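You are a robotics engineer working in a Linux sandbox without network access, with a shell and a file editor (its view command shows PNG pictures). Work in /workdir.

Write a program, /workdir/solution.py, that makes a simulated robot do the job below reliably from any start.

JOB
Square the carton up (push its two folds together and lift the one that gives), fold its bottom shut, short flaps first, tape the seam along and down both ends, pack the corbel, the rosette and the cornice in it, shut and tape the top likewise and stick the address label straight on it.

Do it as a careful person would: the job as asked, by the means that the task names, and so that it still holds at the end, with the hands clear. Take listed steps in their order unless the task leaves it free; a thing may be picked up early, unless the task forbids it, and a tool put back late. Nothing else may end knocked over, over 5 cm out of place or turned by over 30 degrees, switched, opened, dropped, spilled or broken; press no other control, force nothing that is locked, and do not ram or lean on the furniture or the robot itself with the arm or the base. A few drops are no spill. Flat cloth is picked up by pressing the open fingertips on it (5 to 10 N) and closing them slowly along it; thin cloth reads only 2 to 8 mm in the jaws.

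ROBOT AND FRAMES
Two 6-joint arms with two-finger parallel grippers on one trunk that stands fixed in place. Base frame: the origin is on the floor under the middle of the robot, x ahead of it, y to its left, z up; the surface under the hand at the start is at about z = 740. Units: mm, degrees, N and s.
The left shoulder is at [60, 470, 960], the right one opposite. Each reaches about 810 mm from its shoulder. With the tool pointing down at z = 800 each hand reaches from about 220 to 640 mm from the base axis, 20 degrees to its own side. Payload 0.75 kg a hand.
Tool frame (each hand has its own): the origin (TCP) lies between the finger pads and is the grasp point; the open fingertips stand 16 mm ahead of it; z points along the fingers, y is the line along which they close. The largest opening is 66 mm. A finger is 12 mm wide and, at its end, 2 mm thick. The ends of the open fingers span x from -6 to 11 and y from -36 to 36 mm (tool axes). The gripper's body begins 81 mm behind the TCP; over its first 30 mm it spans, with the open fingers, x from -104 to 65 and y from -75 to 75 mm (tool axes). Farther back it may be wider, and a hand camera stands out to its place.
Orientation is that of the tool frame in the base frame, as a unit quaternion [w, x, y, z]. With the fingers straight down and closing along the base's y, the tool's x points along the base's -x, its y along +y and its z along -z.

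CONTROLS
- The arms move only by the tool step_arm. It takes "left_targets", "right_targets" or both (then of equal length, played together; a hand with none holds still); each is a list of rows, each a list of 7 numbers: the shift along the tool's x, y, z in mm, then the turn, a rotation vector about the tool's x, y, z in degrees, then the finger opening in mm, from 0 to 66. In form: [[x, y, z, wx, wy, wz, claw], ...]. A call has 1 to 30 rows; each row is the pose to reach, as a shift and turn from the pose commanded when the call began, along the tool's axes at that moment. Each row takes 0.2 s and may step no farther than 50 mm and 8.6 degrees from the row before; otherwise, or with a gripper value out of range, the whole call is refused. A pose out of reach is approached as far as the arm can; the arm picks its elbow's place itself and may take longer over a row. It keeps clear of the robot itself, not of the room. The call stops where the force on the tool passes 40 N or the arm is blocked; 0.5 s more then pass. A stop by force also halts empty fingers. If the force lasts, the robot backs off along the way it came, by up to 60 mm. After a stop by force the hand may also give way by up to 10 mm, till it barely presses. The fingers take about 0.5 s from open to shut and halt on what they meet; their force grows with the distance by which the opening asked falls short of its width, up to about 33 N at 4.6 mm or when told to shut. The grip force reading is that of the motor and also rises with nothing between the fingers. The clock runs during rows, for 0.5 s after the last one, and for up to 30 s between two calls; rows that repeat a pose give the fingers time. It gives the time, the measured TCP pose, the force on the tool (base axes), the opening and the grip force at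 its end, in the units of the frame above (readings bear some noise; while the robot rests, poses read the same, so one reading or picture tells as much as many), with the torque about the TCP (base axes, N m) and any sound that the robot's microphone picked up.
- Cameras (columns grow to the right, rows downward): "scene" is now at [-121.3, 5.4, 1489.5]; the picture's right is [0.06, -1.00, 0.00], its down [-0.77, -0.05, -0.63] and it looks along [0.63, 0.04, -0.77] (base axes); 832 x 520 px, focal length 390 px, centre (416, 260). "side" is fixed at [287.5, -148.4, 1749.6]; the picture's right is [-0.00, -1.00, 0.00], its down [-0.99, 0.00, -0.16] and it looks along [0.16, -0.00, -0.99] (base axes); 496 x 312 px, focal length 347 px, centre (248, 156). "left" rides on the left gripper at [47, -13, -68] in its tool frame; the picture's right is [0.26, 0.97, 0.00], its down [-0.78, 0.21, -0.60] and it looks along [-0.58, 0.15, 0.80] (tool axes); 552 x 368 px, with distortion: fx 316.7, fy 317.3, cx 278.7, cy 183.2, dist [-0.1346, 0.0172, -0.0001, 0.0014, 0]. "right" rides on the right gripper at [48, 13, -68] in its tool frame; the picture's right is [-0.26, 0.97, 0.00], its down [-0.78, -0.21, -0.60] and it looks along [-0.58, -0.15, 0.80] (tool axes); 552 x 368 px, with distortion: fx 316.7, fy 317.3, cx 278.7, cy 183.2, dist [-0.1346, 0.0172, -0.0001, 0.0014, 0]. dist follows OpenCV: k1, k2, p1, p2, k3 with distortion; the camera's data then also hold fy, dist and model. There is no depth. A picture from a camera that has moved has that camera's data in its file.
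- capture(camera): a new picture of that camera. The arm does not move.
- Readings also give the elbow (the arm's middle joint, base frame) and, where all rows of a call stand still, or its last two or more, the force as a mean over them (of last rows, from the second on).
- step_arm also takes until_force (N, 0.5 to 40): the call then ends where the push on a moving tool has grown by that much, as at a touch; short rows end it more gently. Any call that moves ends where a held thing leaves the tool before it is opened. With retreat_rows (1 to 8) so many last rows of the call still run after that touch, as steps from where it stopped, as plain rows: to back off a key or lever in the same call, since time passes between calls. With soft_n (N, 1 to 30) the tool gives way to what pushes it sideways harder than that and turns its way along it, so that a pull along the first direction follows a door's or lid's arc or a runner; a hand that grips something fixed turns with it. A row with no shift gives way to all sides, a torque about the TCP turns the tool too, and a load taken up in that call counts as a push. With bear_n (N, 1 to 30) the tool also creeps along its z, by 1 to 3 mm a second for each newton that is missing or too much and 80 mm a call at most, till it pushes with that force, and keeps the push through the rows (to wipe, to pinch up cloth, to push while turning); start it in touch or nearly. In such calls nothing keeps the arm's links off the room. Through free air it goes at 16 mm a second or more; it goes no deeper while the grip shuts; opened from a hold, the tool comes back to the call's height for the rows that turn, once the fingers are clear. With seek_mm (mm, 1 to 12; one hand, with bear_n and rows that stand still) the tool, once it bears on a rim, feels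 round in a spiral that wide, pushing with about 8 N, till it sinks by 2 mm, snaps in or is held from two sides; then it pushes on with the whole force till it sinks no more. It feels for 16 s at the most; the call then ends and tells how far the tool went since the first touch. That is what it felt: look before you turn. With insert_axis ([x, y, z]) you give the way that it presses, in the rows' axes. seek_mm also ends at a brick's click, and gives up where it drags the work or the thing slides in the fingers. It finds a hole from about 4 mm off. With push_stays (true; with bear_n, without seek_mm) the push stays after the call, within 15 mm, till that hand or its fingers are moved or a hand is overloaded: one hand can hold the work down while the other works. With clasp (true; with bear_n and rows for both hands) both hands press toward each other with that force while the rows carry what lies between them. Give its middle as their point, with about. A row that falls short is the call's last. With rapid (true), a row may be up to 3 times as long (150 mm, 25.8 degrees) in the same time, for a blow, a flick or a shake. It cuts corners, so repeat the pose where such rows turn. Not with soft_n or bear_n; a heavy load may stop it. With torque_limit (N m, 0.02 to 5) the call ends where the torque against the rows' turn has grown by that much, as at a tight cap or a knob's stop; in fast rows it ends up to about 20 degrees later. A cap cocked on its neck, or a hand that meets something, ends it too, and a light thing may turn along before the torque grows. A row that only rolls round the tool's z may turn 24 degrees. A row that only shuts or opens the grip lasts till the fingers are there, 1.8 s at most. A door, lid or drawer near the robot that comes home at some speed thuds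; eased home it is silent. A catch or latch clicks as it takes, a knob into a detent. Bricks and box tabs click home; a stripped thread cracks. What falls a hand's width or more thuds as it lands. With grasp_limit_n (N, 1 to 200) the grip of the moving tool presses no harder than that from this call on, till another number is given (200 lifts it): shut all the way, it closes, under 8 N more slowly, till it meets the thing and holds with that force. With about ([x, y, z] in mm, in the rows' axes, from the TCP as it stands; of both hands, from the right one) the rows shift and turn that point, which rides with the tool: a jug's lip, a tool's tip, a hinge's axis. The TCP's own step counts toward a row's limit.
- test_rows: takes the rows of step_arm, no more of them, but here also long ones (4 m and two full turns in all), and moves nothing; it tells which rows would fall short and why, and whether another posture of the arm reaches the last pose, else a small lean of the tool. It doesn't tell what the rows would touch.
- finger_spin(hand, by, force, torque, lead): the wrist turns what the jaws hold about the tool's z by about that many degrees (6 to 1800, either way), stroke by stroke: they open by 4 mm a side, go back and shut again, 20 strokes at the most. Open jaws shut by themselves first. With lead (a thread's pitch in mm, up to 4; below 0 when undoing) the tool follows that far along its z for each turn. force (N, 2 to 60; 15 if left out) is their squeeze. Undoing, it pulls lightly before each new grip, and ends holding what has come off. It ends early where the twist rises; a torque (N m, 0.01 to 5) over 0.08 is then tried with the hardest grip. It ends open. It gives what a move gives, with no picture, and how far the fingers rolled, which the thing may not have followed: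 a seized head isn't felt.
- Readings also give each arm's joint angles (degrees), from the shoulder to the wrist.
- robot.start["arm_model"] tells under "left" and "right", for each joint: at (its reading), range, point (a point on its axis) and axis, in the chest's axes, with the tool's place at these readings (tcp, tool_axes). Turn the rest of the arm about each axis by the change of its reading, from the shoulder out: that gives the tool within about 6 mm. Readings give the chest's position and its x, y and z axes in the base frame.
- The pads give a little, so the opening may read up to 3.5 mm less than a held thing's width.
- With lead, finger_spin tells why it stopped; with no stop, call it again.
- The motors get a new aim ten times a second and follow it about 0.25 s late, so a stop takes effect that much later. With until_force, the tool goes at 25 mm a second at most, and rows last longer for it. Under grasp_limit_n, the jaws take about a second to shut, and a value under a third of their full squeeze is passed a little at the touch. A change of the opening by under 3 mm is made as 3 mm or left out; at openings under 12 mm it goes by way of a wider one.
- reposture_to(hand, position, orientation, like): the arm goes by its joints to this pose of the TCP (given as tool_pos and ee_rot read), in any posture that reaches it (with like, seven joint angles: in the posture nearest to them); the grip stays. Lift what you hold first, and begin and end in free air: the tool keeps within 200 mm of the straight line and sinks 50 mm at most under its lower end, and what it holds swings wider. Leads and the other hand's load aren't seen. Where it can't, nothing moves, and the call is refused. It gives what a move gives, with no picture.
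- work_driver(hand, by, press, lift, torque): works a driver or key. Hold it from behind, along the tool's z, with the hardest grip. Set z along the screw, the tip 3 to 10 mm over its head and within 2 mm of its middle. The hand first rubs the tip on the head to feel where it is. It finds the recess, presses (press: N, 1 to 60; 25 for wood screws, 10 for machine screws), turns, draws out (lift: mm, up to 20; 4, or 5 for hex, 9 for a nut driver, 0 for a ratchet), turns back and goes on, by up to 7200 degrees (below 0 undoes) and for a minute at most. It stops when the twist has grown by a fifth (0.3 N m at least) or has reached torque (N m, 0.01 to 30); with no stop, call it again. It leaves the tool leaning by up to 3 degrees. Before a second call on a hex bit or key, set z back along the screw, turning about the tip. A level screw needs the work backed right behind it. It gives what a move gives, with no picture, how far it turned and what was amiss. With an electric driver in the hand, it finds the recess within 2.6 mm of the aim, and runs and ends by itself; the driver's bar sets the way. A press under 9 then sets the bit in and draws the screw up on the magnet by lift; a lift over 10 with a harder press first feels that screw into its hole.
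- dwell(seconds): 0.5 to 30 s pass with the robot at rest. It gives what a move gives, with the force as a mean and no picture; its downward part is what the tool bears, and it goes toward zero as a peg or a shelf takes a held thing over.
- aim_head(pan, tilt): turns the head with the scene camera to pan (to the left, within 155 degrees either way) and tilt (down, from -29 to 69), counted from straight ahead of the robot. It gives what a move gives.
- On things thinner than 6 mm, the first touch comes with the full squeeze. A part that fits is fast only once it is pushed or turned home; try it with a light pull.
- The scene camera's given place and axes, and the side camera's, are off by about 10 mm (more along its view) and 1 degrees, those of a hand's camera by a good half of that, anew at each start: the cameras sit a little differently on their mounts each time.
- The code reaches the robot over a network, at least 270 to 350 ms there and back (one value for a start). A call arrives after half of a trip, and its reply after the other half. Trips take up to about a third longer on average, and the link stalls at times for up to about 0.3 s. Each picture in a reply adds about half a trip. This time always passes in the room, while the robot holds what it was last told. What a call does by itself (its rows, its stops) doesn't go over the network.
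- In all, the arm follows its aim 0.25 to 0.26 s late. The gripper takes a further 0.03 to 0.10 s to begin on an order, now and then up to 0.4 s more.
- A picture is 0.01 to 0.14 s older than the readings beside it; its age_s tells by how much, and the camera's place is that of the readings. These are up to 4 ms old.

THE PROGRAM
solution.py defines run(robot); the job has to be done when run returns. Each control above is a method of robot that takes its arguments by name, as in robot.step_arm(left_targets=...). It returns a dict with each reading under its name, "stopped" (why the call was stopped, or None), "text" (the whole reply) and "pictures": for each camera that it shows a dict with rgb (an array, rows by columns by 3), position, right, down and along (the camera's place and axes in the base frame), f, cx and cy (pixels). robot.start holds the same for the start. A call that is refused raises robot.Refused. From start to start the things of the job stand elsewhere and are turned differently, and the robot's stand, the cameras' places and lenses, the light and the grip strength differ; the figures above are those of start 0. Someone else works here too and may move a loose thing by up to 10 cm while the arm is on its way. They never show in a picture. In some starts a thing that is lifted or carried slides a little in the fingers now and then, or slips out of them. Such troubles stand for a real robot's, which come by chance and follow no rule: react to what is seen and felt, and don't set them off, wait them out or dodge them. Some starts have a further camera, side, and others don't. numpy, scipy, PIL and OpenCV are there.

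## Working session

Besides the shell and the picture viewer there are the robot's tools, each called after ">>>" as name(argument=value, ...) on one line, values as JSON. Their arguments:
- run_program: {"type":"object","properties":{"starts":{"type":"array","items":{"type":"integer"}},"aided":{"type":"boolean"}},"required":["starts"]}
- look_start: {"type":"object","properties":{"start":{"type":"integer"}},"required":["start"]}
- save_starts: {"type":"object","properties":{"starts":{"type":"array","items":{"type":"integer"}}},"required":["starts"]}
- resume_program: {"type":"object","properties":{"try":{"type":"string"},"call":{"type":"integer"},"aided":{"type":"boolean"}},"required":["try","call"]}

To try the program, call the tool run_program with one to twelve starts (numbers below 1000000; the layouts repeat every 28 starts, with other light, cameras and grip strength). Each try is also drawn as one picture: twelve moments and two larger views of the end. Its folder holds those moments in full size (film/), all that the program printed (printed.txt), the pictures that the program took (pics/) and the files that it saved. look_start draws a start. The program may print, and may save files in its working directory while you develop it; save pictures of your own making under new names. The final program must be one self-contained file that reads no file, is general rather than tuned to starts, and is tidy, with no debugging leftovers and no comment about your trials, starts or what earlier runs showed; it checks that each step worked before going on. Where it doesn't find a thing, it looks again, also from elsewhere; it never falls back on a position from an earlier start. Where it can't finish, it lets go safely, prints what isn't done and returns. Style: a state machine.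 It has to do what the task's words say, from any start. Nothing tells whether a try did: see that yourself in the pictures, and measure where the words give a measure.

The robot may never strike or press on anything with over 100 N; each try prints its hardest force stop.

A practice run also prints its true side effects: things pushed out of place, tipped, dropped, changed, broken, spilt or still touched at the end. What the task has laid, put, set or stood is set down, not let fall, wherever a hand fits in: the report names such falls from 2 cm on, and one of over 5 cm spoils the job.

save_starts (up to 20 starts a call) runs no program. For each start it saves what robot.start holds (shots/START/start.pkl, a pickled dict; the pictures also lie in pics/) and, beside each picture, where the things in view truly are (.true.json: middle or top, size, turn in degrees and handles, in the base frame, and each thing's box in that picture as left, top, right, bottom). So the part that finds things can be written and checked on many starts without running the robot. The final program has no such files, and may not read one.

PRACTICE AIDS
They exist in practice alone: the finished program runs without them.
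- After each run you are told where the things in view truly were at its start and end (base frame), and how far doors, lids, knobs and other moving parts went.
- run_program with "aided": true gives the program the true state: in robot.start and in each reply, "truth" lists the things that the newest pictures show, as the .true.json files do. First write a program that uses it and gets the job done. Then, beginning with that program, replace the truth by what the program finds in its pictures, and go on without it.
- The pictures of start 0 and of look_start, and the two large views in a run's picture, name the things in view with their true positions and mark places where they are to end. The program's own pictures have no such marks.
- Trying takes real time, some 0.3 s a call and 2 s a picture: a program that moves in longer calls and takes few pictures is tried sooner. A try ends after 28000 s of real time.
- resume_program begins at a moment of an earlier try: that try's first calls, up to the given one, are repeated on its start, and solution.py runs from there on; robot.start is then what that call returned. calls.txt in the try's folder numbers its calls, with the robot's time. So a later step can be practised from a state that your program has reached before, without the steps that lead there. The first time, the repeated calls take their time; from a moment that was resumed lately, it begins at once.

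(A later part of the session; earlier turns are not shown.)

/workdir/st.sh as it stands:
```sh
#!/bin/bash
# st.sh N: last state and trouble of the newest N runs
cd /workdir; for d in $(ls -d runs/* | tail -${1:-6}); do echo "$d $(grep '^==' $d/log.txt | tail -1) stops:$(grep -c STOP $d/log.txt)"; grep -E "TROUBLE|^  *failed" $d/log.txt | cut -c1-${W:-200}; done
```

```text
truly, at the start (base frame, mm): carton middle [446.0, -159.0, 742.0], turned -80.0 degrees; corbel middle [387.0, 52.0, 765.0], turned 120.0 degrees; carton inside top [404.0, -166.0, 818.0], turned -80.0 degrees; rosette middle [588.0, 13.0, 751.0], turned -171.0 degrees; cornice middle [494.0, 118.0, 757.0], turned -78.0 degrees; address label middle [667.0, -334.0, 815.0], turned -96.0 degrees; carton front bottom flap middle [361.0, -174.0, 742.0], turned to 0.0 degrees (shut 90.0, open 0.0); carton left bottom flap middle [360.0, -143.0, 748.0], turned to 0.0 degrees (shut 90.0, open 0.0); carton back bottom flap middle [386.0, -321.0, 751.0], turned to 0.0 degrees (shut 90.0, open 0.0); carton left wall middle [441.0, -129.0, 748.0], turned to 2.0 degrees (shut 90.0, open 0.0); carton back wall middle [471.0, -307.0, 751.0], turned to 178.0 degrees (shut 90.0, open 0.0); carton left top flap middle [522.0, -115.0, 748.0], turned to 0.0 degrees (shut 90.0, open 0.0); carton front top flap middle [531.0, -144.0, 742.0], turned to 0.0 degrees (shut 90.0, open 0.0); carton back top flap middle [556.0, -292.0, 751.0], turned to 0.0 degrees (shut 90.0, open 0.0); brass wing nut middle [420.0, 228.0, 750.0], turned -90.0 degrees; cheek block middle [410.0, 298.0, 760.0], turned -90.0 degrees
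truly, at the end (base frame, mm): corbel middle [-1.0, -113.0, 858.0], turned 91.0 degrees; carton inside top [404.0, -166.0, 818.0], turned -80.0 degrees; rosette middle [66.0, 10.0, 844.0], turned -70.0 degrees; cornice middle [1.0, 131.0, 850.0], turned -89.0 degrees; address label middle [667.0, -334.0, 815.0], turned -96.0 degrees; cheek block middle [410.0, 360.0, 760.0], turned -90.0 degrees; cheek block middle [410.0, 298.0, 760.0], turned -90.0 degrees; red pillar middle [505.0, 360.0, 784.0], turned -90.0 degrees; green pillar middle [505.0, 300.0, 789.0], turned -90.0 degrees; carton back bottom flap middle [386.0, -321.0, 751.0], turned to 0.0 degrees (shut 90.0, open 0.0); red tape gun middle [517.0, -504.0, 769.0], turned -4.0 degrees; mould slipper middle [455.0, 560.0, 800.0], turned -90.0 degrees; brass wing nut middle [420.0, 228.0, 750.0], turned -90.0 degrees; carton back wall middle [471.0, -307.0, 751.0], turned to 178.0 degrees (shut 90.0, open 0.0); brass wing nut middle [490.0, 228.0, 750.0], turned -90.0 degrees; brace middle [585.0, 385.0, 745.0], turned -90.0 degrees
truly, parts that move: carton front bottom flap turns from 90 (shut) to 0 (open) degrees: 0 at the start, 0 to 0 on the way, 0 at the end; carton left bottom flap turns from 90 (shut) to 0 (open) degrees: 0 at the start, 0 to 0 on the way, 0 at the end; carton back bottom flap turns from 90 (shut) to 0 (open) degrees: 0 at the start, 0 to 0 on the way, 0 at the end; carton left wall turns from 90 (shut) to 0 (open) degrees: 2 at the start, 2 to 2 on the way, 2 at the end; carton back wall turns from 90 (shut) to 0 (open) degrees: 178 at the start, 178 to 178 on the way, 178 at the end; carton left top flap turns from 90 (shut) to 0 (open) degrees: 0 at the start, 0 to 0 on the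 way, 0 at the end; carton front top flap turns from 90 (shut) to 0 (open) degrees: 0 at the start, 0 to 0 on the way, 0 at the end; carton back top flap turns from 90 (shut) to 0 (open) degrees: 0 at the start, 0 to 0 on the way, 0 at the end

start 9: the program ran to its end; ended at 405 s after 203 calls; force stops 1, the hardest at 40 N; side effects: cast corbel is still touched; cast rosette is still touched; cast cornice is still touched; picture: runs/083_start9/film.png
truly, at the start (base frame, mm): carton middle [397.0, -114.0, 742.0], turned -69.0 degrees; corbel middle [348.0, 84.0, 765.0], turned -112.0 degrees; carton inside top [358.0, -129.0, 818.0], turned -69.0 degrees; rosette middle [470.0, 85.0, 751.0], turned 92.0 degrees; cornice middle [581.0, -1.0, 757.0], turned 171.0 degrees; address label middle [630.0, -376.0, 815.0], turned -83.0 degrees; brass wing nut middle [320.0, 228.0, 750.0], turned -90.0 degrees; brass wing nut middle [390.0, 228.0, 750.0], turned -90.0 degrees; green pillar middle [405.0, 300.0, 789.0], turned -90.0 degrees; push knob middle [475.0, 230.0, 763.0], turned -90.0 degrees; cheek block middle [310.0, 298.0, 760.0], turned -90.0 degrees; carton left wall middle [387.0, -86.0, 748.0], turned to 2.0 degrees (shut 90.0, open 0.0); carton left top flap middle [464.0, -57.0, 748.0], turned to 0.0 degrees (shut 90.0, open 0.0); carton back bottom flap middle [369.0, -285.0, 751.0], turned to 0.0 degrees (shut 90.0, open 0.0); carton left bottom flap middle [310.0, -115.0, 748.0], turned to 0.0 degrees (shut 90.0, open 0.0); carton back wall middle [450.0, -254.0, 751.0], turned to 178.0 degrees (shut 90.0, open 0.0)
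truly, at the end (base frame, mm): carton middle [386.0, -195.0, 745.0], turned -55.0 degrees; corbel middle [-13.0, -125.0, 858.0], turned -90.0 degrees; carton inside top [354.0, -218.0, 823.0], turned -55.0 degrees; rosette middle [45.0, 2.0, 844.0], turned 1.0 degrees; cornice middle [-11.0, 132.0, 850.0], turned 112.0 degrees; address label middle [630.0, -376.0, 815.0], turned -83.0 degrees; carton back bottom flap middle [338.0, -267.0, 899.0], turned to -0.5 degrees (shut 90.0, open 0.0); carton right bottom flap middle [391.0, -341.0, 823.0], turned to -0.1 degrees (shut 90.0, open 0.0); red pillar middle [405.0, 360.0, 784.0], turned -90.0 degrees; red tape gun middle [368.0, -468.0, 769.0], turned 2.0 degrees; green pillar middle [405.0, 300.0, 789.0], turned -90.0 degrees; cheek block middle [310.0, 360.0, 760.0], turned -90.0 degrees; cheek block middle [310.0, 298.0, 760.0], turned -90.0 degrees; carton back wall middle [408.0, -217.0, 895.0], turned to 102.0 degrees (shut 90.0, open 0.0); carton right wall middle [458.0, -294.0, 819.0], turned to 78.0 degrees (shut 90.0, open 0.0); mould slipper middle [355.0, 560.0, 800.0], turned -90.0 degrees
truly, parts that move: carton left wall turns from 90 (shut) to 0 (open) degrees: 2 at the start, 2 to 88.1 on the way, 77.4 at the end; carton left top flap turns from 90 (shut) to 0 (open) degrees: 0 at the start, 0 to 0 on the way, 0 at the end; carton back bottom flap turns from 90 (shut) to 0 (open) degrees: 0 at the start, -1 to 0 on the way, -0.5 at the end; carton left bottom flap turns from 90 (shut) to 0 (open) degrees: 0 at the start, 0 to 75.7 on the way, 36.6 at the end; carton back wall turns from 90 (shut) to 0 (open) degrees: 178 at the start, 91.9 to 178 on the way, 102 at the end; carton front bottom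 flap turns from 90 (shut) to 0 (open) degrees: 0 at the start, -6.6 to 0.2 on the way, -6.6 at the end; carton right bottom flap turns from 90 (shut) to 0 (open) degrees: -0 at the start, -0.1 to 0.1 on the way, -0.1 at the end; carton front top flap turns from 90 (shut) to 0 (open) degrees: 0 at the start, 0 to 0.1 on the way, 0.1 at the end

start 10: the program ran to its end; ended at 396 s after 199 calls; force stops 2, the hardest at 45 N; side effects: cast corbel is still touched; cast rosette is still touched; cast cornice is still touched; picture: runs/083_start10/film.png
truly, at the start (base frame, mm): carton middle [390.0, -140.0, 742.0], turned -90.0 degrees; corbel middle [260.0, 133.0, 765.0], turned 87.0 degrees; carton inside top [348.0, -140.0, 818.0], turned -90.0 degrees; rosette middle [411.0, 87.0, 751.0], turned -9.0 degrees; cornice middle [566.0, -45.0, 757.0], turned -115.0 degrees; address label middle [585.0, -365.0, 815.0], turned -90.0 degrees; carton back wall middle [390.0, -290.0, 751.0], turned to 178.0 degrees (shut 90.0, open 0.0); carton back top flap middle [476.0, -290.0, 751.0], turned to 0.0 degrees (shut 90.0, open 0.0); carton back bottom flap middle [304.0, -290.0, 751.0], turned to 0.0 degrees (shut 90.0, open 0.0); red tape gun middle [398.0, -521.0, 769.0], turned 2.0 degrees; label feeder middle [611.0, -365.0, 777.0], turned -90.0 degrees; carton front top flap middle [476.0, -140.0, 742.0], turned to 0.0 degrees (shut 90.0, open 0.0); carton left wall middle [390.0, -110.0, 748.0], turned to 2.0 degrees (shut 90.0, open 0.0); carton left bottom flap middle [308.0, -110.0, 748.0], turned to 0.0 degrees (shut 90.0, open 0.0); carton front bottom flap middle [304.0, -140.0, 742.0], turned to 0.0 degrees (shut 90.0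, open 0.0); carton left top flap middle [472.0, -110.0, 748.0], turned to 0.0 degrees (shut 90.0, open 0.0)
truly, at the end (base frame, mm): carton middle [516.0, 4.0, 743.0], turned -90.0 degrees; corbel middle [-4.0, -131.0, 858.0], turned -92.0 degrees; carton inside top [475.0, 5.0, 821.0], turned -90.0 degrees; rosette middle [52.0, -1.0, 844.0], turned -89.0 degrees; cornice middle [1.0, 112.0, 850.0], turned -89.0 degrees; address label middle [585.0, -365.0, 815.0], turned -90.0 degrees; red pillar middle [405.0, 360.0, 784.0], turned -90.0 degrees; green pillar middle [405.0, 300.0, 789.0], turned -90.0 degrees; cheek block middle [310.0, 360.0, 760.0], turned -90.0 degrees; cheek block middle [310.0, 298.0, 760.0], turned -90.0 degrees; red tape gun middle [398.0, -521.0, 769.0], turned 2.0 degrees; brace middle [485.0, 385.0, 745.0], turned -90.0 degrees; mould slipper middle [355.0, 560.0, 800.0], turned -90.0 degrees; brass wing nut middle [320.0, 228.0, 750.0], turned -90.0 degrees; brass wing nut middle [390.0, 228.0, 750.0], turned -90.0 degrees; push knob middle [475.0, 230.0, 763.0], turned -90.0 degrees
truly, parts that move: carton back wall turns from 90 (shut) to 0 (open) degrees: 178 at the start, 86.8 to 178 on the way, 128.9 at the end; carton back top flap turns from 90 (shut) to 0 (open) degrees: 0 at the start, 0 to 0 on the way, 0 at the end; carton back bottom flap turns from 90 (shut) to 0 (open) degrees: 0 at the start, 0 to 0 on the way, 0 at the end; carton front top flap turns from 90 (shut) to 0 (open) degrees: 0 at the start, 0 to 0.7 on the way, 0.7 at the end; carton left wall turns from 90 (shut) to 0 (open) degrees: 2 at the start, 2 to 93.2 on the way, 51.1 at the end; carton left bottom flap turns from 90 (shut) to 0 (open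) degrees: 0 at the start, 0 to 16.6 on the way, 7.9 at the end; carton front bottom flap turns from 90 (shut) to 0 (open) degrees: 0 at the start, -3 to 0.2 on the way, -3 at the end; carton left top flap turns from 90 (shut) to 0 (open) degrees: 0 at the start, 0 to 0 on the way, 0 at the end

start 11: the program ran to its end; ended at 317 s after 166 calls; force stops 1, the hardest at 40 N; side effects: cast corbel is still touched; cast rosette is still touched; cast cornice is still touched; picture: runs/083_start11/film.png
truly, at the start (base frame, mm): carton middle [390.0, -140.0, 742.0], turned -90.0 degrees; corbel middle [261.0, 84.0, 765.0], turned 160.0 degrees; carton inside top [348.0, -140.0, 818.0], turned -90.0 degrees; rosette middle [420.0, 34.0, 751.0], turned -112.0 degrees; cornice middle [592.0, 1.0, 757.0], turned 61.0 degrees; address label middle [585.0, -365.0, 815.0], turned -90.0 degrees; carton back wall middle [390.0, -290.0, 751.0], turned to 178.0 degrees (shut 90.0, open 0.0); carton back top flap middle [476.0, -290.0, 751.0], turned to 0.0 degrees (shut 90.0, open 0.0); carton back bottom flap middle [304.0, -290.0, 751.0], turned to 0.0 degrees (shut 90.0, open 0.0); carton left bottom flap middle [308.0, -110.0, 748.0], turned to 0.0 degrees (shut 90.0, open 0.0); carton left wall middle [390.0, -110.0, 748.0], turned to 2.0 degrees (shut 90.0, open 0.0); brass wing nut middle [320.0, 228.0, 750.0], turned -90.0 degrees; carton front bottom flap middle [304.0, -140.0, 742.0], turned to 0.0 degrees (shut 90.0, open 0.0); label feeder middle [611.0, -365.0, 777.0], turned -90.0 degrees; brass wing nut middle [390.0, 228.0, 750.0], turned -90.0 degrees; carton front top flap middle [476.0, -140.0, 742.0], turned to 0.0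 degrees (shut 90.0, open 0.0)
truly, at the end (base frame, mm): carton middle [410.0, 21.0, 742.0], turned -89.0 degrees; corbel middle [-2.0, -126.0, 858.0], turned -92.0 degrees; carton inside top [368.0, 20.0, 818.0], turned -89.0 degrees; rosette middle [52.0, 4.0, 844.0], turned -90.0 degrees; cornice middle [-18.0, 101.0, 850.0], turned 55.0 degrees; address label middle [585.0, -365.0, 815.0], turned -90.0 degrees; red pillar middle [405.0, 360.0, 784.0], turned -90.0 degrees; cheek block middle [310.0, 360.0, 760.0], turned -90.0 degrees; green pillar middle [405.0, 300.0, 789.0], turned -90.0 degrees; cheek block middle [310.0, 298.0, 760.0], turned -90.0 degrees; red tape gun middle [398.0, -521.0, 769.0], turned 2.0 degrees; mould slipper middle [355.0, 560.0, 800.0], turned -90.0 degrees; brass wing nut middle [320.0, 228.0, 750.0], turned -90.0 degrees; brace middle [485.0, 385.0, 745.0], turned -90.0 degrees; brass wing nut middle [390.0, 228.0, 750.0], turned -90.0 degrees; push knob middle [475.0, 230.0, 763.0], turned -90.0 degrees
truly, parts that move: carton back wall turns from 90 (shut) to 0 (open) degrees: 178 at the start, 83.9 to 178 on the way, 140.2 at the end; carton back top flap turns from 90 (shut) to 0 (open) degrees: 0 at the start, 0 to 0 on the way, 0 at the end; carton back bottom flap turns from 90 (shut) to 0 (open) degrees: 0 at the start, 0 to 0 on the way, 0 at the end; carton left bottom flap turns from 90 (shut) to 0 (open) degrees: 0 at the start, 0 to 0 on the way, 0 at the end; carton left wall turns from 90 (shut) to 0 (open) degrees: 2 at the start, 2 to 96.1 on the way, 39.8 at the end; carton front bottom flap turns from 90 (shut) to 0 (open) degrees: 0 at the start, 0 to 0.5 on the way, 0.5 at the end; carton front top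 flap turns from 90 (shut) to 0 (open) degrees: 0 at the start, 0 to 0.2 on the way, 0.2 at the end; carton left top flap turns from 90 (shut) to 0 (open) degrees: 0 at the start, 0 to 0 on the way, 0 at the end

start 12: the program ran to its end; ended at 700 s after 348 calls; force stops 14, the hardest at 53 N; side effects: cast corbel is still touched; cast rosette is still touched; cast cornice is still touched; picture: runs/083_start12/film.png
truly, at the start (base frame, mm): carton middle [329.0, -154.0, 742.0], turned -85.0 degrees; corbel middle [561.0, -137.0, 765.0], turned -156.0 degrees; carton inside top [288.0, -158.0, 818.0], turned -85.0 degrees; rosette middle [573.0, 8.0, 751.0], turned 160.0 degrees; cornice middle [274.0, 73.0, 757.0], turned -72.0 degrees; address label middle [585.0, -365.0, 815.0], turned -90.0 degrees; carton back top flap middle [429.0, -296.0, 751.0], turned to 0.0 degrees (shut 90.0, open 0.0); carton back wall middle [342.0, -303.0, 751.0], turned to 178.0 degrees (shut 90.0, open 0.0); carton left wall middle [327.0, -124.0, 748.0], turned to 2.0 degrees (shut 90.0, open 0.0); label feeder middle [611.0, -365.0, 777.0], turned -90.0 degrees; carton left bottom flap middle [245.0, -131.0, 748.0], turned to 0.0 degrees (shut 90.0, open 0.0); red tape gun middle [398.0, -521.0, 769.0], turned 2.0 degrees; carton left top flap middle [409.0, -117.0, 748.0], turned to 0.0 degrees (shut 90.0, open 0.0); carton front bottom flap middle [243.0, -161.0, 742.0], turned to 0.0 degrees (shut 90.0, open 0.0); carton back bottom flap middle [256.0, -311.0, 751.0], turned to 0.0 degrees (shut 90.0, open 0.0); carton front top flap middle [415.0, -146.0, 742.0], turned to 0.0 degrees (shut 90.0, open 0.0)
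truly, at the end (base frame, mm): carton middle [396.0, -84.0, 864.0], turned 148.0 degrees; corbel middle [5.0, -138.0, 858.0], turned -90.0 degrees; carton inside top [355.0, -149.0, 906.0], turned 148.0 degrees; rosette middle [63.0, -2.0, 844.0], turned 41.0 degrees; cornice middle [1.0, 111.0, 850.0], turned -91.0 degrees; address label middle [585.0, -365.0, 815.0], turned -90.0 degrees; red pillar middle [405.0, 360.0, 784.0], turned -90.0 degrees; green pillar middle [405.0, 300.0, 789.0], turned -90.0 degrees; cheek block middle [310.0, 360.0, 760.0], turned -90.0 degrees; red tape gun middle [398.0, -521.0, 769.0], turned 2.0 degrees; cheek block middle [310.0, 298.0, 760.0], turned -90.0 degrees; carton back bottom flap middle [308.0, -209.0, 950.0], turned to 1.2 degrees (shut 90.0, open 0.0); brass wing nut middle [320.0, 228.0, 750.0], turned -90.0 degrees; carton back wall middle [308.0, -210.0, 864.0], turned to 92.7 degrees (shut 90.0, open 0.0); brace middle [485.0, 385.0, 745.0], turned -90.0 degrees; mould slipper middle [355.0, 560.0, 800.0], turned -90.0 degrees
truly, parts that move: carton back top flap turns from 90 (shut) to 0 (open) degrees: 0 at the start, -2.1 to 1.3 on the way, 0.8 at the end; carton back wall turns from 90 (shut) to 0 (open) degrees: 178 at the start, 88.9 to 178 on the way, 92.7 at the end; carton left wall turns from 90 (shut) to 0 (open) degrees: 2 at the start, 2 to 91.1 on the way, 87.3 at the end; carton left bottom flap turns from 90 (shut) to 0 (open) degrees: 0 at the start, 0 to 159.5 on the way, 102.3 at the end; carton left top flap turns from 90 (shut) to 0 (open) degrees: 0 at the start, 0 to 0 on the way, 0 at the end; carton front bottom flap turns from 90 (shut) to 0 (open) degrees: 0 at the start, -3.4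 to 39 on the way, 18.7 at the end; carton back bottom flap turns from 90 (shut) to 0 (open) degrees: 0 at the start, -0.6 to 1.3 on the way, 1.2 at the end; carton front top flap turns from 90 (shut) to 0 (open) degrees: 0 at the start, -1.1 to 0.9 on the way, -1.1 at the end

start 13: the program ran to its end; ended at 407 s after 203 calls; force stops 2, the hardest at 45 N; side effects: cast corbel is still touched; cast rosette is still touched; cast cornice is still touched; picture: runs/083_start13/film.png
truly, at the start (base frame, mm): carton middle [390.0, -140.0, 742.0], turned -90.0 degrees; corbel middle [271.0, 55.0, 765.0], turned 111.0 degrees; carton inside top [348.0, -140.0, 818.0], turned -90.0 degrees; rosette middle [327.0, 153.0, 751.0], turned -141.0 degrees; cornice middle [527.0, 41.0, 757.0], turned 85.0 degrees; address label middle [585.0, -365.0, 815.0], turned -90.0 degrees; carton back wall middle [390.0, -290.0, 751.0], turned to 178.0 degrees (shut 90.0, open 0.0); carton back bottom flap middle [304.0, -290.0, 751.0], turned to 0.0 degrees (shut 90.0, open 0.0); carton left wall middle [390.0, -110.0, 748.0], turned to 2.0 degrees (shut 90.0, open 0.0); carton left bottom flap middle [308.0, -110.0, 748.0], turned to 0.0 degrees (shut 90.0, open 0.0); brass wing nut middle [320.0, 228.0, 750.0], turned -90.0 degrees; brass wing nut middle [390.0, 228.0, 750.0], turned -90.0 degrees; push knob middle [475.0, 230.0, 763.0], turned -90.0 degrees; carton back top flap middle [476.0, -290.0, 751.0], turned to 0.0 degrees (shut 90.0, open 0.0); carton left top flap middle [472.0, -110.0, 748.0], turned to 0.0 degrees (shut 90.0, open 0.0); carton front bottom flap middle [304.0, -140.0, 742.0], turned to 0.0 degrees (shut 90.0, open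 0.0)
truly, at the end (base frame, mm): carton middle [358.0, -44.0, 743.0], turned -73.0 degrees; corbel middle [-14.0, -128.0, 858.0], turned 87.0 degrees; carton inside top [319.0, -55.0, 821.0], turned -73.0 degrees; rosette middle [53.0, 5.0, 844.0], turned 89.0 degrees; cornice middle [-6.0, 120.0, 850.0], turned 106.0 degrees; address label middle [585.0, -365.0, 815.0], turned -90.0 degrees; red pillar middle [405.0, 360.0, 784.0], turned -90.0 degrees; green pillar middle [405.0, 300.0, 789.0], turned -90.0 degrees; cheek block middle [310.0, 360.0, 760.0], turned -90.0 degrees; red tape gun middle [399.0, -521.0, 769.0], turned 2.0 degrees; cheek block middle [310.0, 298.0, 760.0], turned -90.0 degrees; mould slipper middle [355.0, 560.0, 800.0], turned -90.0 degrees; brace middle [485.0, 385.0, 745.0], turned -90.0 degrees; brass wing nut middle [320.0, 228.0, 750.0], turned -90.0 degrees; brass wing nut middle [390.0, 228.0, 750.0], turned -90.0 degrees; push knob middle [475.0, 230.0, 763.0], turned -90.0 degrees
truly, parts that move: carton back wall turns from 90 (shut) to 0 (open) degrees: 178 at the start, 84.8 to 178 on the way, 99.1 at the end; carton back bottom flap turns from 90 (shut) to 0 (open) degrees: 0 at the start, -44.1 to 5.8 on the way, -21.6 at the end; carton left wall turns from 90 (shut) to 0 (open) degrees: 2 at the start, 2 to 95.2 on the way, 81.1 at the end; carton left bottom flap turns from 90 (shut) to 0 (open) degrees: 0 at the start, 0 to 73.9 on the way, 35.5 at the end; carton back top flap turns from 90 (shut) to 0 (open) degrees: 0 at the start, 0 to 0.1 on the way, 0.1 at the end; carton left top flap turns from 90 (shut) to 0 (open) degrees: 0 at the start, 0 to 0.5 on the way, 0.5 at the end; carton front bottom flap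 turns from 90 (shut) to 0 (open) degrees: 0 at the start, -3.5 to 0.7 on the way, -3.5 at the end; carton front top flap turns from 90 (shut) to 0 (open) degrees: 0 at the start, 0 to 0.8 on the way, 0.8 at the end

start 14: the program ran to its end; ended at 704 s after 338 calls; force stops 0; side effects: cast corbel is still touched; cast rosette is still touched; cast cornice is still touched; picture: runs/083_start14/film.png
truly, at the start (base frame, mm): carton middle [454.0, -149.0, 742.0], turned -94.0 degrees; corbel middle [384.0, 20.0, 765.0], turned -176.0 degrees; carton inside top [412.0, -147.0, 818.0], turned -94.0 degrees; rosette middle [622.0, -7.0, 751.0], turned 82.0 degrees; cornice middle [457.0, 121.0, 757.0], turned 43.0 degrees; address label middle [702.0, -372.0, 815.0], turned -94.0 degrees; carton back wall middle [444.0, -299.0, 751.0], turned to 178.0 degrees (shut 90.0, open 0.0); carton back bottom flap middle [357.0, -293.0, 751.0], turned to 0.0 degrees (shut 90.0, open 0.0); carton back top flap middle [530.0, -305.0, 751.0], turned to 0.0 degrees (shut 90.0, open 0.0); carton front bottom flap middle [368.0, -144.0, 742.0], turned to 0.0 degrees (shut 90.0, open 0.0); carton left wall middle [456.0, -119.0, 748.0], turned to 2.0 degrees (shut 90.0, open 0.0); carton left bottom flap middle [374.0, -114.0, 748.0], turned to 0.0 degrees (shut 90.0, open 0.0); carton front top flap middle [540.0, -155.0, 742.0], turned to 0.0 degrees (shut 90.0, open 0.0); carton left top flap middle [538.0, -125.0, 748.0], turned to 0.0 degrees (shut 90.0, open 0.0); red tape gun middle [474.0, -489.0, 769.0], turned 7.0 degrees; brass wing nut middle [420.0, 228.0, 750.0], turned -90.0 degrees
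truly, at the end (base frame, mm): carton middle [427.0, -68.0, 864.0], turned 141.0 degrees; corbel middle [-5.0, -126.0, 858.0], turned 90.0 degrees; carton inside top [379.0, -127.0, 906.0], turned 141.0 degrees; rosette middle [51.0, 6.0, 844.0], turned -29.0 degrees; cornice middle [-4.0, 119.0, 850.0], turned -90.0 degrees; address label middle [702.0, -372.0, 815.0], turned -94.0 degrees; cheek block middle [410.0, 360.0, 760.0], turned -90.0 degrees; cheek block middle [410.0, 298.0, 760.0], turned -90.0 degrees; red pillar middle [505.0, 360.0, 784.0], turned -90.0 degrees; green pillar middle [505.0, 300.0, 789.0], turned -90.0 degrees; red tape gun middle [495.0, -480.0, 769.0], turned 6.0 degrees; carton back wall middle [326.0, -183.0, 864.0], turned to 92.6 degrees (shut 90.0, open 0.0); mould slipper middle [455.0, 560.0, 800.0], turned -90.0 degrees; brass wing nut middle [420.0, 228.0, 750.0], turned -90.0 degrees; carton back bottom flap middle [350.0, -153.0, 912.0], turned to 90.1 degrees (shut 90.0, open 0.0); carton left bottom flap middle [431.0, -167.0, 908.0], turned to 90.3 degrees (shut 90.0, open 0.0)
truly, parts that move: carton back wall turns from 90 (shut) to 0 (open) degrees: 178 at the start, 87.1 to 178 on the way, 92.6 at the end; carton back bottom flap turns from 90 (shut) to 0 (open) degrees: 0 at the start, -2.4 to 90.4 on the way, 90.1 at the end; carton back top flap turns from 90 (shut) to 0 (open) degrees: 0 at the start, -0.8 to 9.8 on the way, 2 at the end; carton front bottom flap turns from 90 (shut) to 0 (open) degrees: 0 at the start, -3.2 to 90.3 on the way, 90.3 at the end; carton left wall turns from 90 (shut) to 0 (open) degrees: 2 at the start, 2 to 92.9 on the way, 87.4 at the end; carton left bottom flap turns from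 90 (shut) to 0 (open) degrees: 0 at the start, 0 to 156.4 on the way, 90.3 at the end; carton front top flap turns from 90 (shut) to 0 (open) degrees: 0 at the start, -7.1 to 1.3 on the way, -5.6 at the end; carton left top flap turns from 90 (shut) to 0 (open) degrees: 0 at the start, 0 to 0.2 on the way, 0.2 at the end

start 15: the program ran to its end; ended at 242 s after 127 calls; force stops 1, the hardest at 40 N; side effects: cast corbel is still touched; cast rosette is still touched; cast cornice is still touched; picture: runs/083_start15/film.png
truly, at the start (base frame, mm): corbel middle [631.0, -51.0, 765.0], turned -94.0 degrees; carton inside top [398.0, -140.0, 818.0], turned -90.0 degrees; rosette middle [560.0, 111.0, 751.0], turned -10.0 degrees; cornice middle [644.0, -221.0, 757.0], turned -154.0 degrees; address label middle [635.0, -365.0, 815.0], turned -90.0 degrees; mould stock middle [485.0, 760.0, 811.0], turned -90.0 degrees; mould slipper middle [405.0, 560.0, 800.0], turned -90.0 degrees; zinc cornice profile middle [485.0, 820.0, 794.0], turned -90.0 degrees; carton back bottom flap middle [354.0, -290.0, 751.0], turned to 0.0 degrees (shut 90.0, open 0.0); carton back wall middle [440.0, -290.0, 751.0], turned to 178.0 degrees (shut 90.0, open 0.0); packing piece middle [420.0, 880.0, 805.0], turned -90.0 degrees; carton back top flap middle [526.0, -290.0, 751.0], turned to 0.0 degrees (shut 90.0, open 0.0); red tape gun middle [449.0, -521.0, 769.0], turned 2.0 degrees; carton front bottom flap middle [354.0, -140.0, 742.0], turned to 0.0 degrees (shut 90.0, open 0.0); red pillar middle [455.0, 360.0, 784.0], turned -90.0 degrees; carton left bottom flap middle [358.0, -110.0, 748.0], turned to 0.0 degrees (shut 90.0, open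 0.0)
truly, at the end (base frame, mm): corbel middle [-12.0, -136.0, 858.0], turned -89.0 degrees; carton inside top [398.0, -140.0, 818.0], turned -90.0 degrees; rosette middle [43.0, -1.0, 844.0], turned -91.0 degrees; cornice middle [-11.0, 115.0, 850.0], turned -72.0 degrees; address label middle [635.0, -365.0, 815.0], turned -90.0 degrees; cheek block middle [360.0, 360.0, 760.0], turned -90.0 degrees; red pillar middle [455.0, 360.0, 784.0], turned -90.0 degrees; cheek block middle [360.0, 298.0, 760.0], turned -90.0 degrees; green pillar middle [455.0, 300.0, 789.0], turned -90.0 degrees; mould slipper middle [405.0, 560.0, 800.0], turned -90.0 degrees; brass wing nut middle [370.0, 228.0, 750.0], turned -90.0 degrees; brass wing nut middle [440.0, 228.0, 750.0], turned -90.0 degrees; brace middle [535.0, 385.0, 745.0], turned -90.0 degrees; push knob middle [525.0, 230.0, 763.0], turned -90.0 degrees; brace middle [591.0, 385.0, 745.0], turned -90.0 degrees
truly, parts that move: carton back bottom flap turns from 90 (shut) to 0 (open) degrees: 0 at the start, 0 to 0 on the way, 0 at the end; carton back wall turns from 90 (shut) to 0 (open) degrees: 178 at the start, 178 to 178 on the way, 178 at the end; carton back top flap turns from 90 (shut) to 0 (open) degrees: 0 at the start, 0 to 0 on the way, 0 at the end; carton front bottom flap turns from 90 (shut) to 0 (open) degrees: 0 at the start, 0 to 0 on the way, 0 at the end; carton left bottom flap turns from 90 (shut) to 0 (open) degrees: 0 at the start, 0 to 0 on the way, 0 at the end; carton left wall turns from 90 (shut) to 0 (open) degrees: 2 at the start, 2 to 2 on the way, 2 at the end; carton left top flap turns from 90 (shut) to 0 (open) degrees: 0 at the start, 0 to 0 on the way, 0 at the end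; carton front top flap turns from 90 (shut) to 0 (open) degrees: 0 at the start, 0 to 0 on the way, 0 at the end

start 22: the program ran to its end; ended at 1001 s after 512 calls; force stops 1, the hardest at 40 N; side effects: none; picture: runs/083_start22/film.png
truly, at the start (base frame, mm): carton middle [445.0, -141.0, 742.0], turned -90.0 degrees; corbel middle [458.0, 19.0, 765.0], turned -23.0 degrees; carton inside top [403.0, -141.0, 818.0], turned -90.0 degrees; rosette middle [444.0, 149.0, 751.0], turned -45.0 degrees; cornice middle [637.0, 111.0, 757.0], turned 123.0 degrees; address label middle [712.0, -310.0, 815.0], turned -97.0 degrees; carton back bottom flap middle [359.0, -291.0, 751.0], turned to 0.0 degrees (shut 90.0, open 0.0); carton left bottom flap middle [362.0, -111.0, 748.0], turned to 0.0 degrees (shut 90.0, open 0.0); carton front bottom flap middle [358.0, -141.0, 742.0], turned to 0.0 degrees (shut 90.0, open 0.0); carton back wall middle [445.0, -291.0, 751.0], turned to 178.0 degrees (shut 90.0, open 0.0); brass wing nut middle [470.0, 228.0, 750.0], turned -90.0 degrees; carton left wall middle [445.0, -111.0, 748.0], turned to 2.0 degrees (shut 90.0, open 0.0); carton back top flap middle [532.0, -290.0, 751.0], turned to 0.0 degrees (shut 90.0, open 0.0); cheek block middle [460.0, 298.0, 760.0], turned -90.0 degrees; brass wing nut middle [540.0, 228.0, 750.0], turned -90.0 degrees; carton left top flap middle [527.0, -110.0, 748.0], turned to 0.0 degrees (shut 90.0, open 0.0)
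truly, at the end (base frame, mm): carton middle [388.0, -196.0, 790.0], turned 152.0 degrees; corbel middle [474.0, -136.0, 772.0], turned -122.0 degrees; carton inside top [424.0, -129.0, 748.0], turned 152.0 degrees; rosette middle [419.0, -103.0, 757.0], turned -115.0 degrees; cornice middle [425.0, -124.0, 784.0], turned 61.0 degrees; address label middle [712.0, -310.0, 815.0], turned -97.0 degrees; cheek block middle [460.0, 360.0, 760.0], turned -90.0 degrees; carton front top flap middle [388.0, -195.0, 876.0], turned to 1.4 degrees (shut 90.0, open 0.0); cheek block middle [460.0, 298.0, 760.0], turned -90.0 degrees; red pillar middle [555.0, 360.0, 784.0], turned -90.0 degrees; green pillar middle [555.0, 300.0, 789.0], turned -90.0 degrees; mould slipper middle [505.0, 560.0, 800.0], turned -90.0 degrees; brass wing nut middle [470.0, 228.0, 750.0], turned -90.0 degrees; red tape gun middle [576.0, -503.0, 769.0], turned 14.0 degrees; carton left top flap middle [486.0, -162.0, 847.0], turned to 70.3 degrees (shut 90.0, open 0.0); brass wing nut middle [540.0, 228.0, 750.0], turned -90.0 degrees
truly, parts that move: carton back bottom flap turns from 90 (shut) to 0 (open) degrees: 0 at the start, -1.6 to 90.5 on the way, 90 at the end; carton left bottom flap turns from 90 (shut) to 0 (open) degrees: 0 at the start, 0 to 163 on the way, 89.7 at the end; carton front bottom flap turns from 90 (shut) to 0 (open) degrees: 0 at the start, -4.8 to 90.4 on the way, 90 at the end; carton back wall turns from 90 (shut) to 0 (open) degrees: 178 at the start, 88.7 to 178 on the way, 90.5 at the end; carton left wall turns from 90 (shut) to 0 (open) degrees: 2 at the start, 2 to 91.3 on the way, 89.5 at the end; carton back top flap turns from 90 (shut) to 0 (open)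 degrees: 0 at the start, -3 to 25.5 on the way, 9 at the end; carton left top flap turns from 90 (shut) to 0 (open) degrees: 0 at the start, 0 to 102.9 on the way, 70.3 at the end; carton front top flap turns from 90 (shut) to 0 (open) degrees: 0 at the start, -4.3 to 6 on the way, 1.4 at the end
```

```bash
cd /workdir; cp -r src src_083; W=170 ./st.sh 12 | sed 's/step:[0-9]* //'
```

```text
runs/083_start1 == 658 t1310 recover stops:2
TROUBLE 636 check_tape Trouble('the tape does not run all the way') check_tape:1939
TROUBLE 643 recover TypeError("placed() missing 1 required positional argument: 'heading'") recover:2211 size_up:2186
TROUBLE 650 recover TypeError("placed() missing 1 required positional argument: 'heading'") recover:2211 size_up:2186
TROUBLE 657 recover TypeError("placed() missing 1 required positional argument: 'heading'") recover:2211 size_up:2186
runs/083_start10 == 199 t396 recover stops:2
TROUBLE 174 wedge Trouble('the carton has not stayed open') wedge:1559
TROUBLE 184 recover TypeError("placed() missing 1 required positional argument: 'heading'") recover:2211 size_up:2186
TROUBLE 191 recover TypeError("placed() missing 1 required positional argument: 'heading'") recover:2211 size_up:2186
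TROUBLE 198 recover TypeError("placed() missing 1 required positional argument: 'heading'") recover:2211 size_up:2186
runs/083_start11 == 166 t317 recover stops:1
TROUBLE 140 square_up Trouble('the carton has not opened') square_up:1537
TROUBLE 151 recover TypeError("placed() missing 1 required positional argument: 'heading'") recover:2211 size_up:2186
TROUBLE 158 recover TypeError("placed() missing 1 required positional argument: 'heading'") recover:2211 size_up:2186
TROUBLE 165 recover TypeError("placed() missing 1 required positional argument: 'heading'") recover:2211 size_up:2186
runs/083_start12 == 348 t700 recover stops:15
TROUBLE 322 fold_long Trouble('a move was stopped (stopped in row 4 (left hand): the force on the tool passed its limit at 40 N (the readings are from after the stop))') 
TROUBLE 333 recover TypeError("placed() missing 1 required positional argument: 'heading'") recover:2211 size_up:2186
TROUBLE 340 recover TypeError("placed() missing 1 required positional argument: 'heading'") recover:2211 size_up:2186
TROUBLE 347 recover TypeError("placed() missing 1 required positional argument: 'heading'") recover:2211 size_up:2186
runs/083_start13 == 203 t407 recover stops:2
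TROUBLE 178 stand_up Trouble('a move was stopped (stopped in row 19 (right hand): the force on the tool passed its limit at 40 N (the readings are from after the stop))')
TROUBLE 188 recover TypeError("placed() missing 1 required positional argument: 'heading'") recover:2211 size_up:2186
TROUBLE 195 recover TypeError("placed() missing 1 required positional argument: 'heading'") recover:2211 size_up:2186
TROUBLE 202 recover TypeError("placed() missing 1 required positional argument: 'heading'") recover:2211 size_up:2186
runs/083_start14 == 338 t704 recover stops:1
TROUBLE 316 check_tape Trouble('the tape does not run all the way') check_tape:1939
TROUBLE 323 recover TypeError("placed() missing 1 required positional argument: 'heading'") recover:2211 size_up:2186
TROUBLE 330 recover TypeError("placed() missing 1 required positional argument: 'heading'") recover:2211 size_up:2186
TROUBLE 337 recover TypeError("placed() missing 1 required positional argument: 'heading'") recover:2211 size_up:2186
runs/083_start15 == 127 t241 recover stops:6
TROUBLE 102 lay_out Trouble('a move was stopped (stopped in row 3 (right hand): the arm was blocked (upper arm on something outside))') lay_out:1476 rest:1266 transit:118
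TROUBLE 110 recover Trouble('a move was stopped (stopped in row 3 (right hand): the force on the tool passed its limit at 40 N (the readings are from after the stop))') r
TROUBLE 118 recover Trouble('a move was stopped (stopped in row 3 (right hand): the arm was blocked)') recover:2205 back_off:2159 rest:1266 transit:1189 go:783 move_logge
TROUBLE 126 recover Trouble('a move was stopped (stopped in row 5 (right hand): the arm was blocked (upper arm on something outside))') recover:2205 back_off:2159 rest:12
runs/083_start22 == 512 t1001 recover stops:3
TROUBLE 486 fold_top Trouble('a move was stopped (stopped in row 4 (left hand): the force on the tool passed its limit at 40 N (the readings are from after the stop))') f
TROUBLE 497 recover TypeError("placed() missing 1 required positional argument: 'heading'") recover:2211 size_up:2186
TROUBLE 504 recover TypeError("placed() missing 1 required positional argument: 'heading'") recover:2211 size_up:2186
TROUBLE 511 recover TypeError("placed() missing 1 required positional argument: 'heading'") recover:2211 size_up:2186
runs/083_start3 == 260 t515 recover stops:4
TROUBLE 234 fold_long Trouble('a move was stopped (stopped in row 4 (left hand): the force on the tool passed its limit at 40 N (the readings are from after the stop))') 
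TROUBLE 245 recover TypeError("placed() missing 1 required positional argument: 'heading'") recover:2211 size_up:2186
TROUBLE 252 recover TypeError("placed() missing 1 required positional argument: 'heading'") recover:2211 size_up:2186
TROUBLE 259 recover TypeError("placed() missing 1 required positional argument: 'heading'") recover:2211 size_up:2186
runs/083_start6 == 529 t1034 recover stops:3
TROUBLE 502 fold_top Trouble('a move was stopped (stopped in row 4 (right hand): the force on the tool passed its limit at 40 N (the readings are from after the stop))') 
TROUBLE 514 recover TypeError("placed() missing 1 required positional argument: 'heading'") recover:2211 size_up:2186
TROUBLE 521 recover TypeError("placed() missing 1 required positional argument: 'heading'") recover:2211 size_up:2186
TROUBLE 528 recover TypeError("placed() missing 1 required positional argument: 'heading'") recover:2211 size_up:2186
runs/083_start8 == 178 t344 recover stops:0
TROUBLE 102 clear_table Trouble('cannot find the rosette') clear_table:1464 fetch:1455 park:1402 find:1295
TROUBLE 127 recover Trouble('cannot find the rosette') recover:2210 find:1295
TROUBLE 152 recover Trouble('cannot find the rosette') recover:2210 find:1295
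TROUBLE 177 recover Trouble('cannot find the rosette') recover:2210 find:1295
runs/083_start9 == 203 t404 recover stops:1
TROUBLE 178 stand_up Trouble('the right hand cannot reach [446. -58. 948.]') stand_up:1590 go:783 move_logged:2392 move:721 check:640
TROUBLE 188 recover TypeError("placed() missing 1 required positional argument: 'heading'") recover:2211 size_up:2186
TROUBLE 195 recover TypeError("placed() missing 1 required positional argument: 'heading'") recover:2211 size_up:2186
TROUBLE 202 recover TypeError("placed() missing 1 required positional argument: 'heading'") recover:2211 size_up:2186
```

```bash
cd /workdir; for k in 10 11 13 9; do d=runs/083_start$k; echo "### $k"; a=$(grep -n "== .* square_up" $d/log.txt | head -1 | cut -d: -f1); tail -n +$a $d/log.txt | grep -v "^  end\|recover" | cut -c1-135 | head -16; done
```

```text
### 10
== 119 t259 square_up
  122 l carton ok q0.73 n80 at(389 -139 739) h-5 tw(-43 -9 -5 0 1 -2) err(-34 -4 -1) -1
  125 l carton ok q0.65 n77 at(385 -140 739) h-5 tw(-9 -2 -4 0 0 0) err(-37 -5 -1) -1
  128 r carton ok q0.59 n144 at(396 -139 740) h-4 tw(31 4 6 -1 0 -2) err(-27 -4 0) -0
  131 r carton ok q0.59 n134 at(399 -139 741) h-4 tw(15 2 5 -1 0 -1) err(-24 -4 1) -0
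  touch 138 left True at-T (0 1 0) tip (403 53 741) bias (-2 3 5 -4 3 0) F (-12 13 15)
  touch 142 right True at-T (-1 0 -3) tip (383 -331 744) bias (-10 -2 -2 -1 0 3) F (-6 -3 15)
  156 s carton ok q0.63 n117 at(431 -51 817) h-92 tw(39 10 4 0 -1 4) err(-2 8 -4) 0 c(436 -63 744) y-92.0 t2 L=92 b[0 4 0? 0] t[0 0 1? 
== 157 t324 wedge
  171 s carton NO q0.29 n58 at(431 -59 817) h-92 tw(-21 53 0 0 0 0) err(-86 -16 14) -2 c(516 4 743) y-90.0 t1 L=51? b[8? 1 -3? 0] t[0? 
TROUBLE 174 wedge Trouble('the carton has not stayed open') wedge:1559
  181 s carton NO q0.36 n43 at(619 -44 740) h-1 tw(0 1 0 0 0 0) err(103 27 0) -1
  188 s carton NO q0.36 n43 at(619 -44 740) h-1 tw(0 1 0 0 0 0) err(103 27 0) -1
  195 s carton NO q0.36 n42 at(619 -44 740) h-1 tw(0 1 0 0 0 0) err(103 27 0) -1
bias scene [ 2.6 -4.7 -0.9  0.  -0.1  0.6] left [-4.6  2.6  2.9 -3.9  3.   0.9] right [-4.7  0.1  1.3 -0.7  0.2  2.8] cpu 31
### 11
== 104 t216 square_up
  107 l carton ok q0.77 n48 at(427 -132 740) h2 tw(2 -1 -8 1 -1 0) err(12 2 0) 1
  111 r carton ok q0.65 n117 at(398 -122 741) h4 tw(-38 13 11 3 2 3) err(-17 12 1) 3
  113 r carton ok q0.63 n124 at(396 -122 741) h4 tw(-5 2 6 2 1 1) err(-19 12 1) 3
  touch 119 left True at-T (1 1 2) tip (421 62 745) bias (7 9 5 0 1 0) F (-12 12 15)
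  touch 123 right True at-T (2 0 -4) tip (412 -315 742) bias (6 -2 -2 3 -2 -1) F (-10 -3 12)
  137 s carton NO q0.31 n61 at(425 -55 816) h-88 tw(-1 -37 0 0 0 0) err(14 -19 24) 1 c(410 21 742) y-89.0 t0 L=40 b[0 0 0? 0] t[0 -0 0?
TROUBLE 140 square_up Trouble('the carton has not opened') square_up:1537
  148 s carton NO q0.39 n58 at(483 -45 740) h1 tw(2 0 -2 0 0 0) err(71 9 0) 0
  155 s carton NO q0.40 n58 at(483 -46 740) h1 tw(2 0 -2 0 0 0) err(72 8 0) 0
  162 s carton NO q0.40 n58 at(482 -45 740) h2 tw(3 0 -2 0 0 0) err(71 9 0) 1
bias scene [14.7  1.3 32.5 -1.2 -0.1 -1. ] left [7.3 7.1 1.6 0.9 0.9 0.3] right [ 5.  -1.5 -1.6  4.3 -0.9 -0.6] cpu 26
### 13
== 100 t200 square_up
  102 l carton ok q0.72 n44 at(425 -139 740) h-1 tw(9 -6 7 -2 -2 1) err(10 -6 0) 0
  105 r carton NO q0.42 n87 at(425 -139 740) h-1 tw(-31 29 1 0 1 0) err(10 -6 0) 0
  109 s carton ok q0.91 n128 at(424 -138 740) h-1 tw(0 0 0 0 0 0) err(9 -5 0) 0
== 110 t230 lay_out
  111 s carton ok q0.91 n128 at(424 -138 740) h-1 tw(0 0 0 0 0 0) err(9 -5 0) 0
  111 s gun ok q0.79 n63 at(553 -568 769) h2 tw(0 0 0 0 0 0) err(11 -2 0) -0
  111 s label ok q0.92 n42 at(593 -367 815) h-90 tw(0 0 0 0 0 0) err(8 -2 0) 0
== 112 t233 square_up
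  114 l carton ok q0.74 n45 at(430 -142 740) h-1 tw(8 -6 5 -2 -1 0) err(15 -9 0) 0
  116 r carton NO q0.44 n89 at(430 -142 740) h-1 tw(-35 31 2 -1 2 -1) err(15 -9 0) 0
  120 s carton ok q0.91 n128 at(424 -138 740) h-1 tw(0 0 0 0 0 0) err(9 -5 0) 0
== 121 t261 lay_out
  122 s carton ok q0.91 n128 at(424 -138 740) h-1 tw(0 0 0 0 0 0) err(9 -5 0) 0
  122 s gun ok q0.81 n64 at(553 -568 769) h2 tw(0 0 0 0 0 0) err(11 -2 0) -0
  122 s label ok q0.92 n42 at(593 -367 815) h-90 tw(0 0 0 0 0 0) err(8 -2 0) 0
### 9
== 121 t254 square_up
  123 l carton ok q0.75 n80 at(429 -108 741) h2 tw(-23 -13 7 -2 0 -2) err(-17 -16 1) -2
  126 r carton ok q0.60 n124 at(437 -99 741) h3 tw(14 20 2 0 0 1) err(-9 -8 1) -1
  128 r carton ok q0.63 n135 at(438 -97 741) h3 tw(4 8 0 0 0 0) err(-8 -5 1) -1
  touch 136 left True at-T (-2 2 -3) tip (422 87 741) bias (-1 -7 1 -2 0 0) F (-13 15 17)
  touch 139 right True at-T (-2 -1 -1) tip (447 -291 745) bias (-4 -13 1 1 0 0) F (-15 -6 16)
   STOP 146 ['stopped in row 3 (right hand): the force on the tool passed its limit at 40 N (the readings are'] square_up:1518
  154 s carton ok q0.65 n130 at(441 -16 817) h-87 tw(9 1 2 0 0 1) err(-2 -8 -1) -0 c(442 -5 742) y-87.0 t0 L=88 b[0 0 0? 0?] t[0 -0 0? 
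== 155 t318 wedge
  167 s carton ok q0.56 n158 at(443 -22 817) h-89 tw(3 2 2 0 0 -2) err(-2 -7 -3) -2 c(443 -5 744) y-87.0 t1 L=82? b[37? 0 0? 0] t[0? -0
== 168 t351 stand_up
  171 r carton NO q0.44 n70 at(443 -22 817) h-89 tw(-2 5 6 1 0 2) err(-2 -7 -3) -2 c(443 -5 744) y-87.0 t1 L=82 b[37 0 -4 0] t[0? -0 0?
TROUBLE 178 stand_up Trouble('the right hand cannot reach [446. -58. 948.]') stand_up:1590 go:783 move_logged:2392 move:721 check:640
  185 s carton NO q0.36 n48 at(563 -261 740) h-55 tw(-4 0 1 0 0 0) err(134 -4 0) -90
  192 s carton NO q0.37 n50 at(563 -261 740) h-55 tw(-6 4 0 0 0 -1) err(134 -4 0) -90
  199 s carton NO q0.35 n46 at(563 -261 740) h-55 tw(-4 0 1 0 0 0) err(134 -4 0) -90
```

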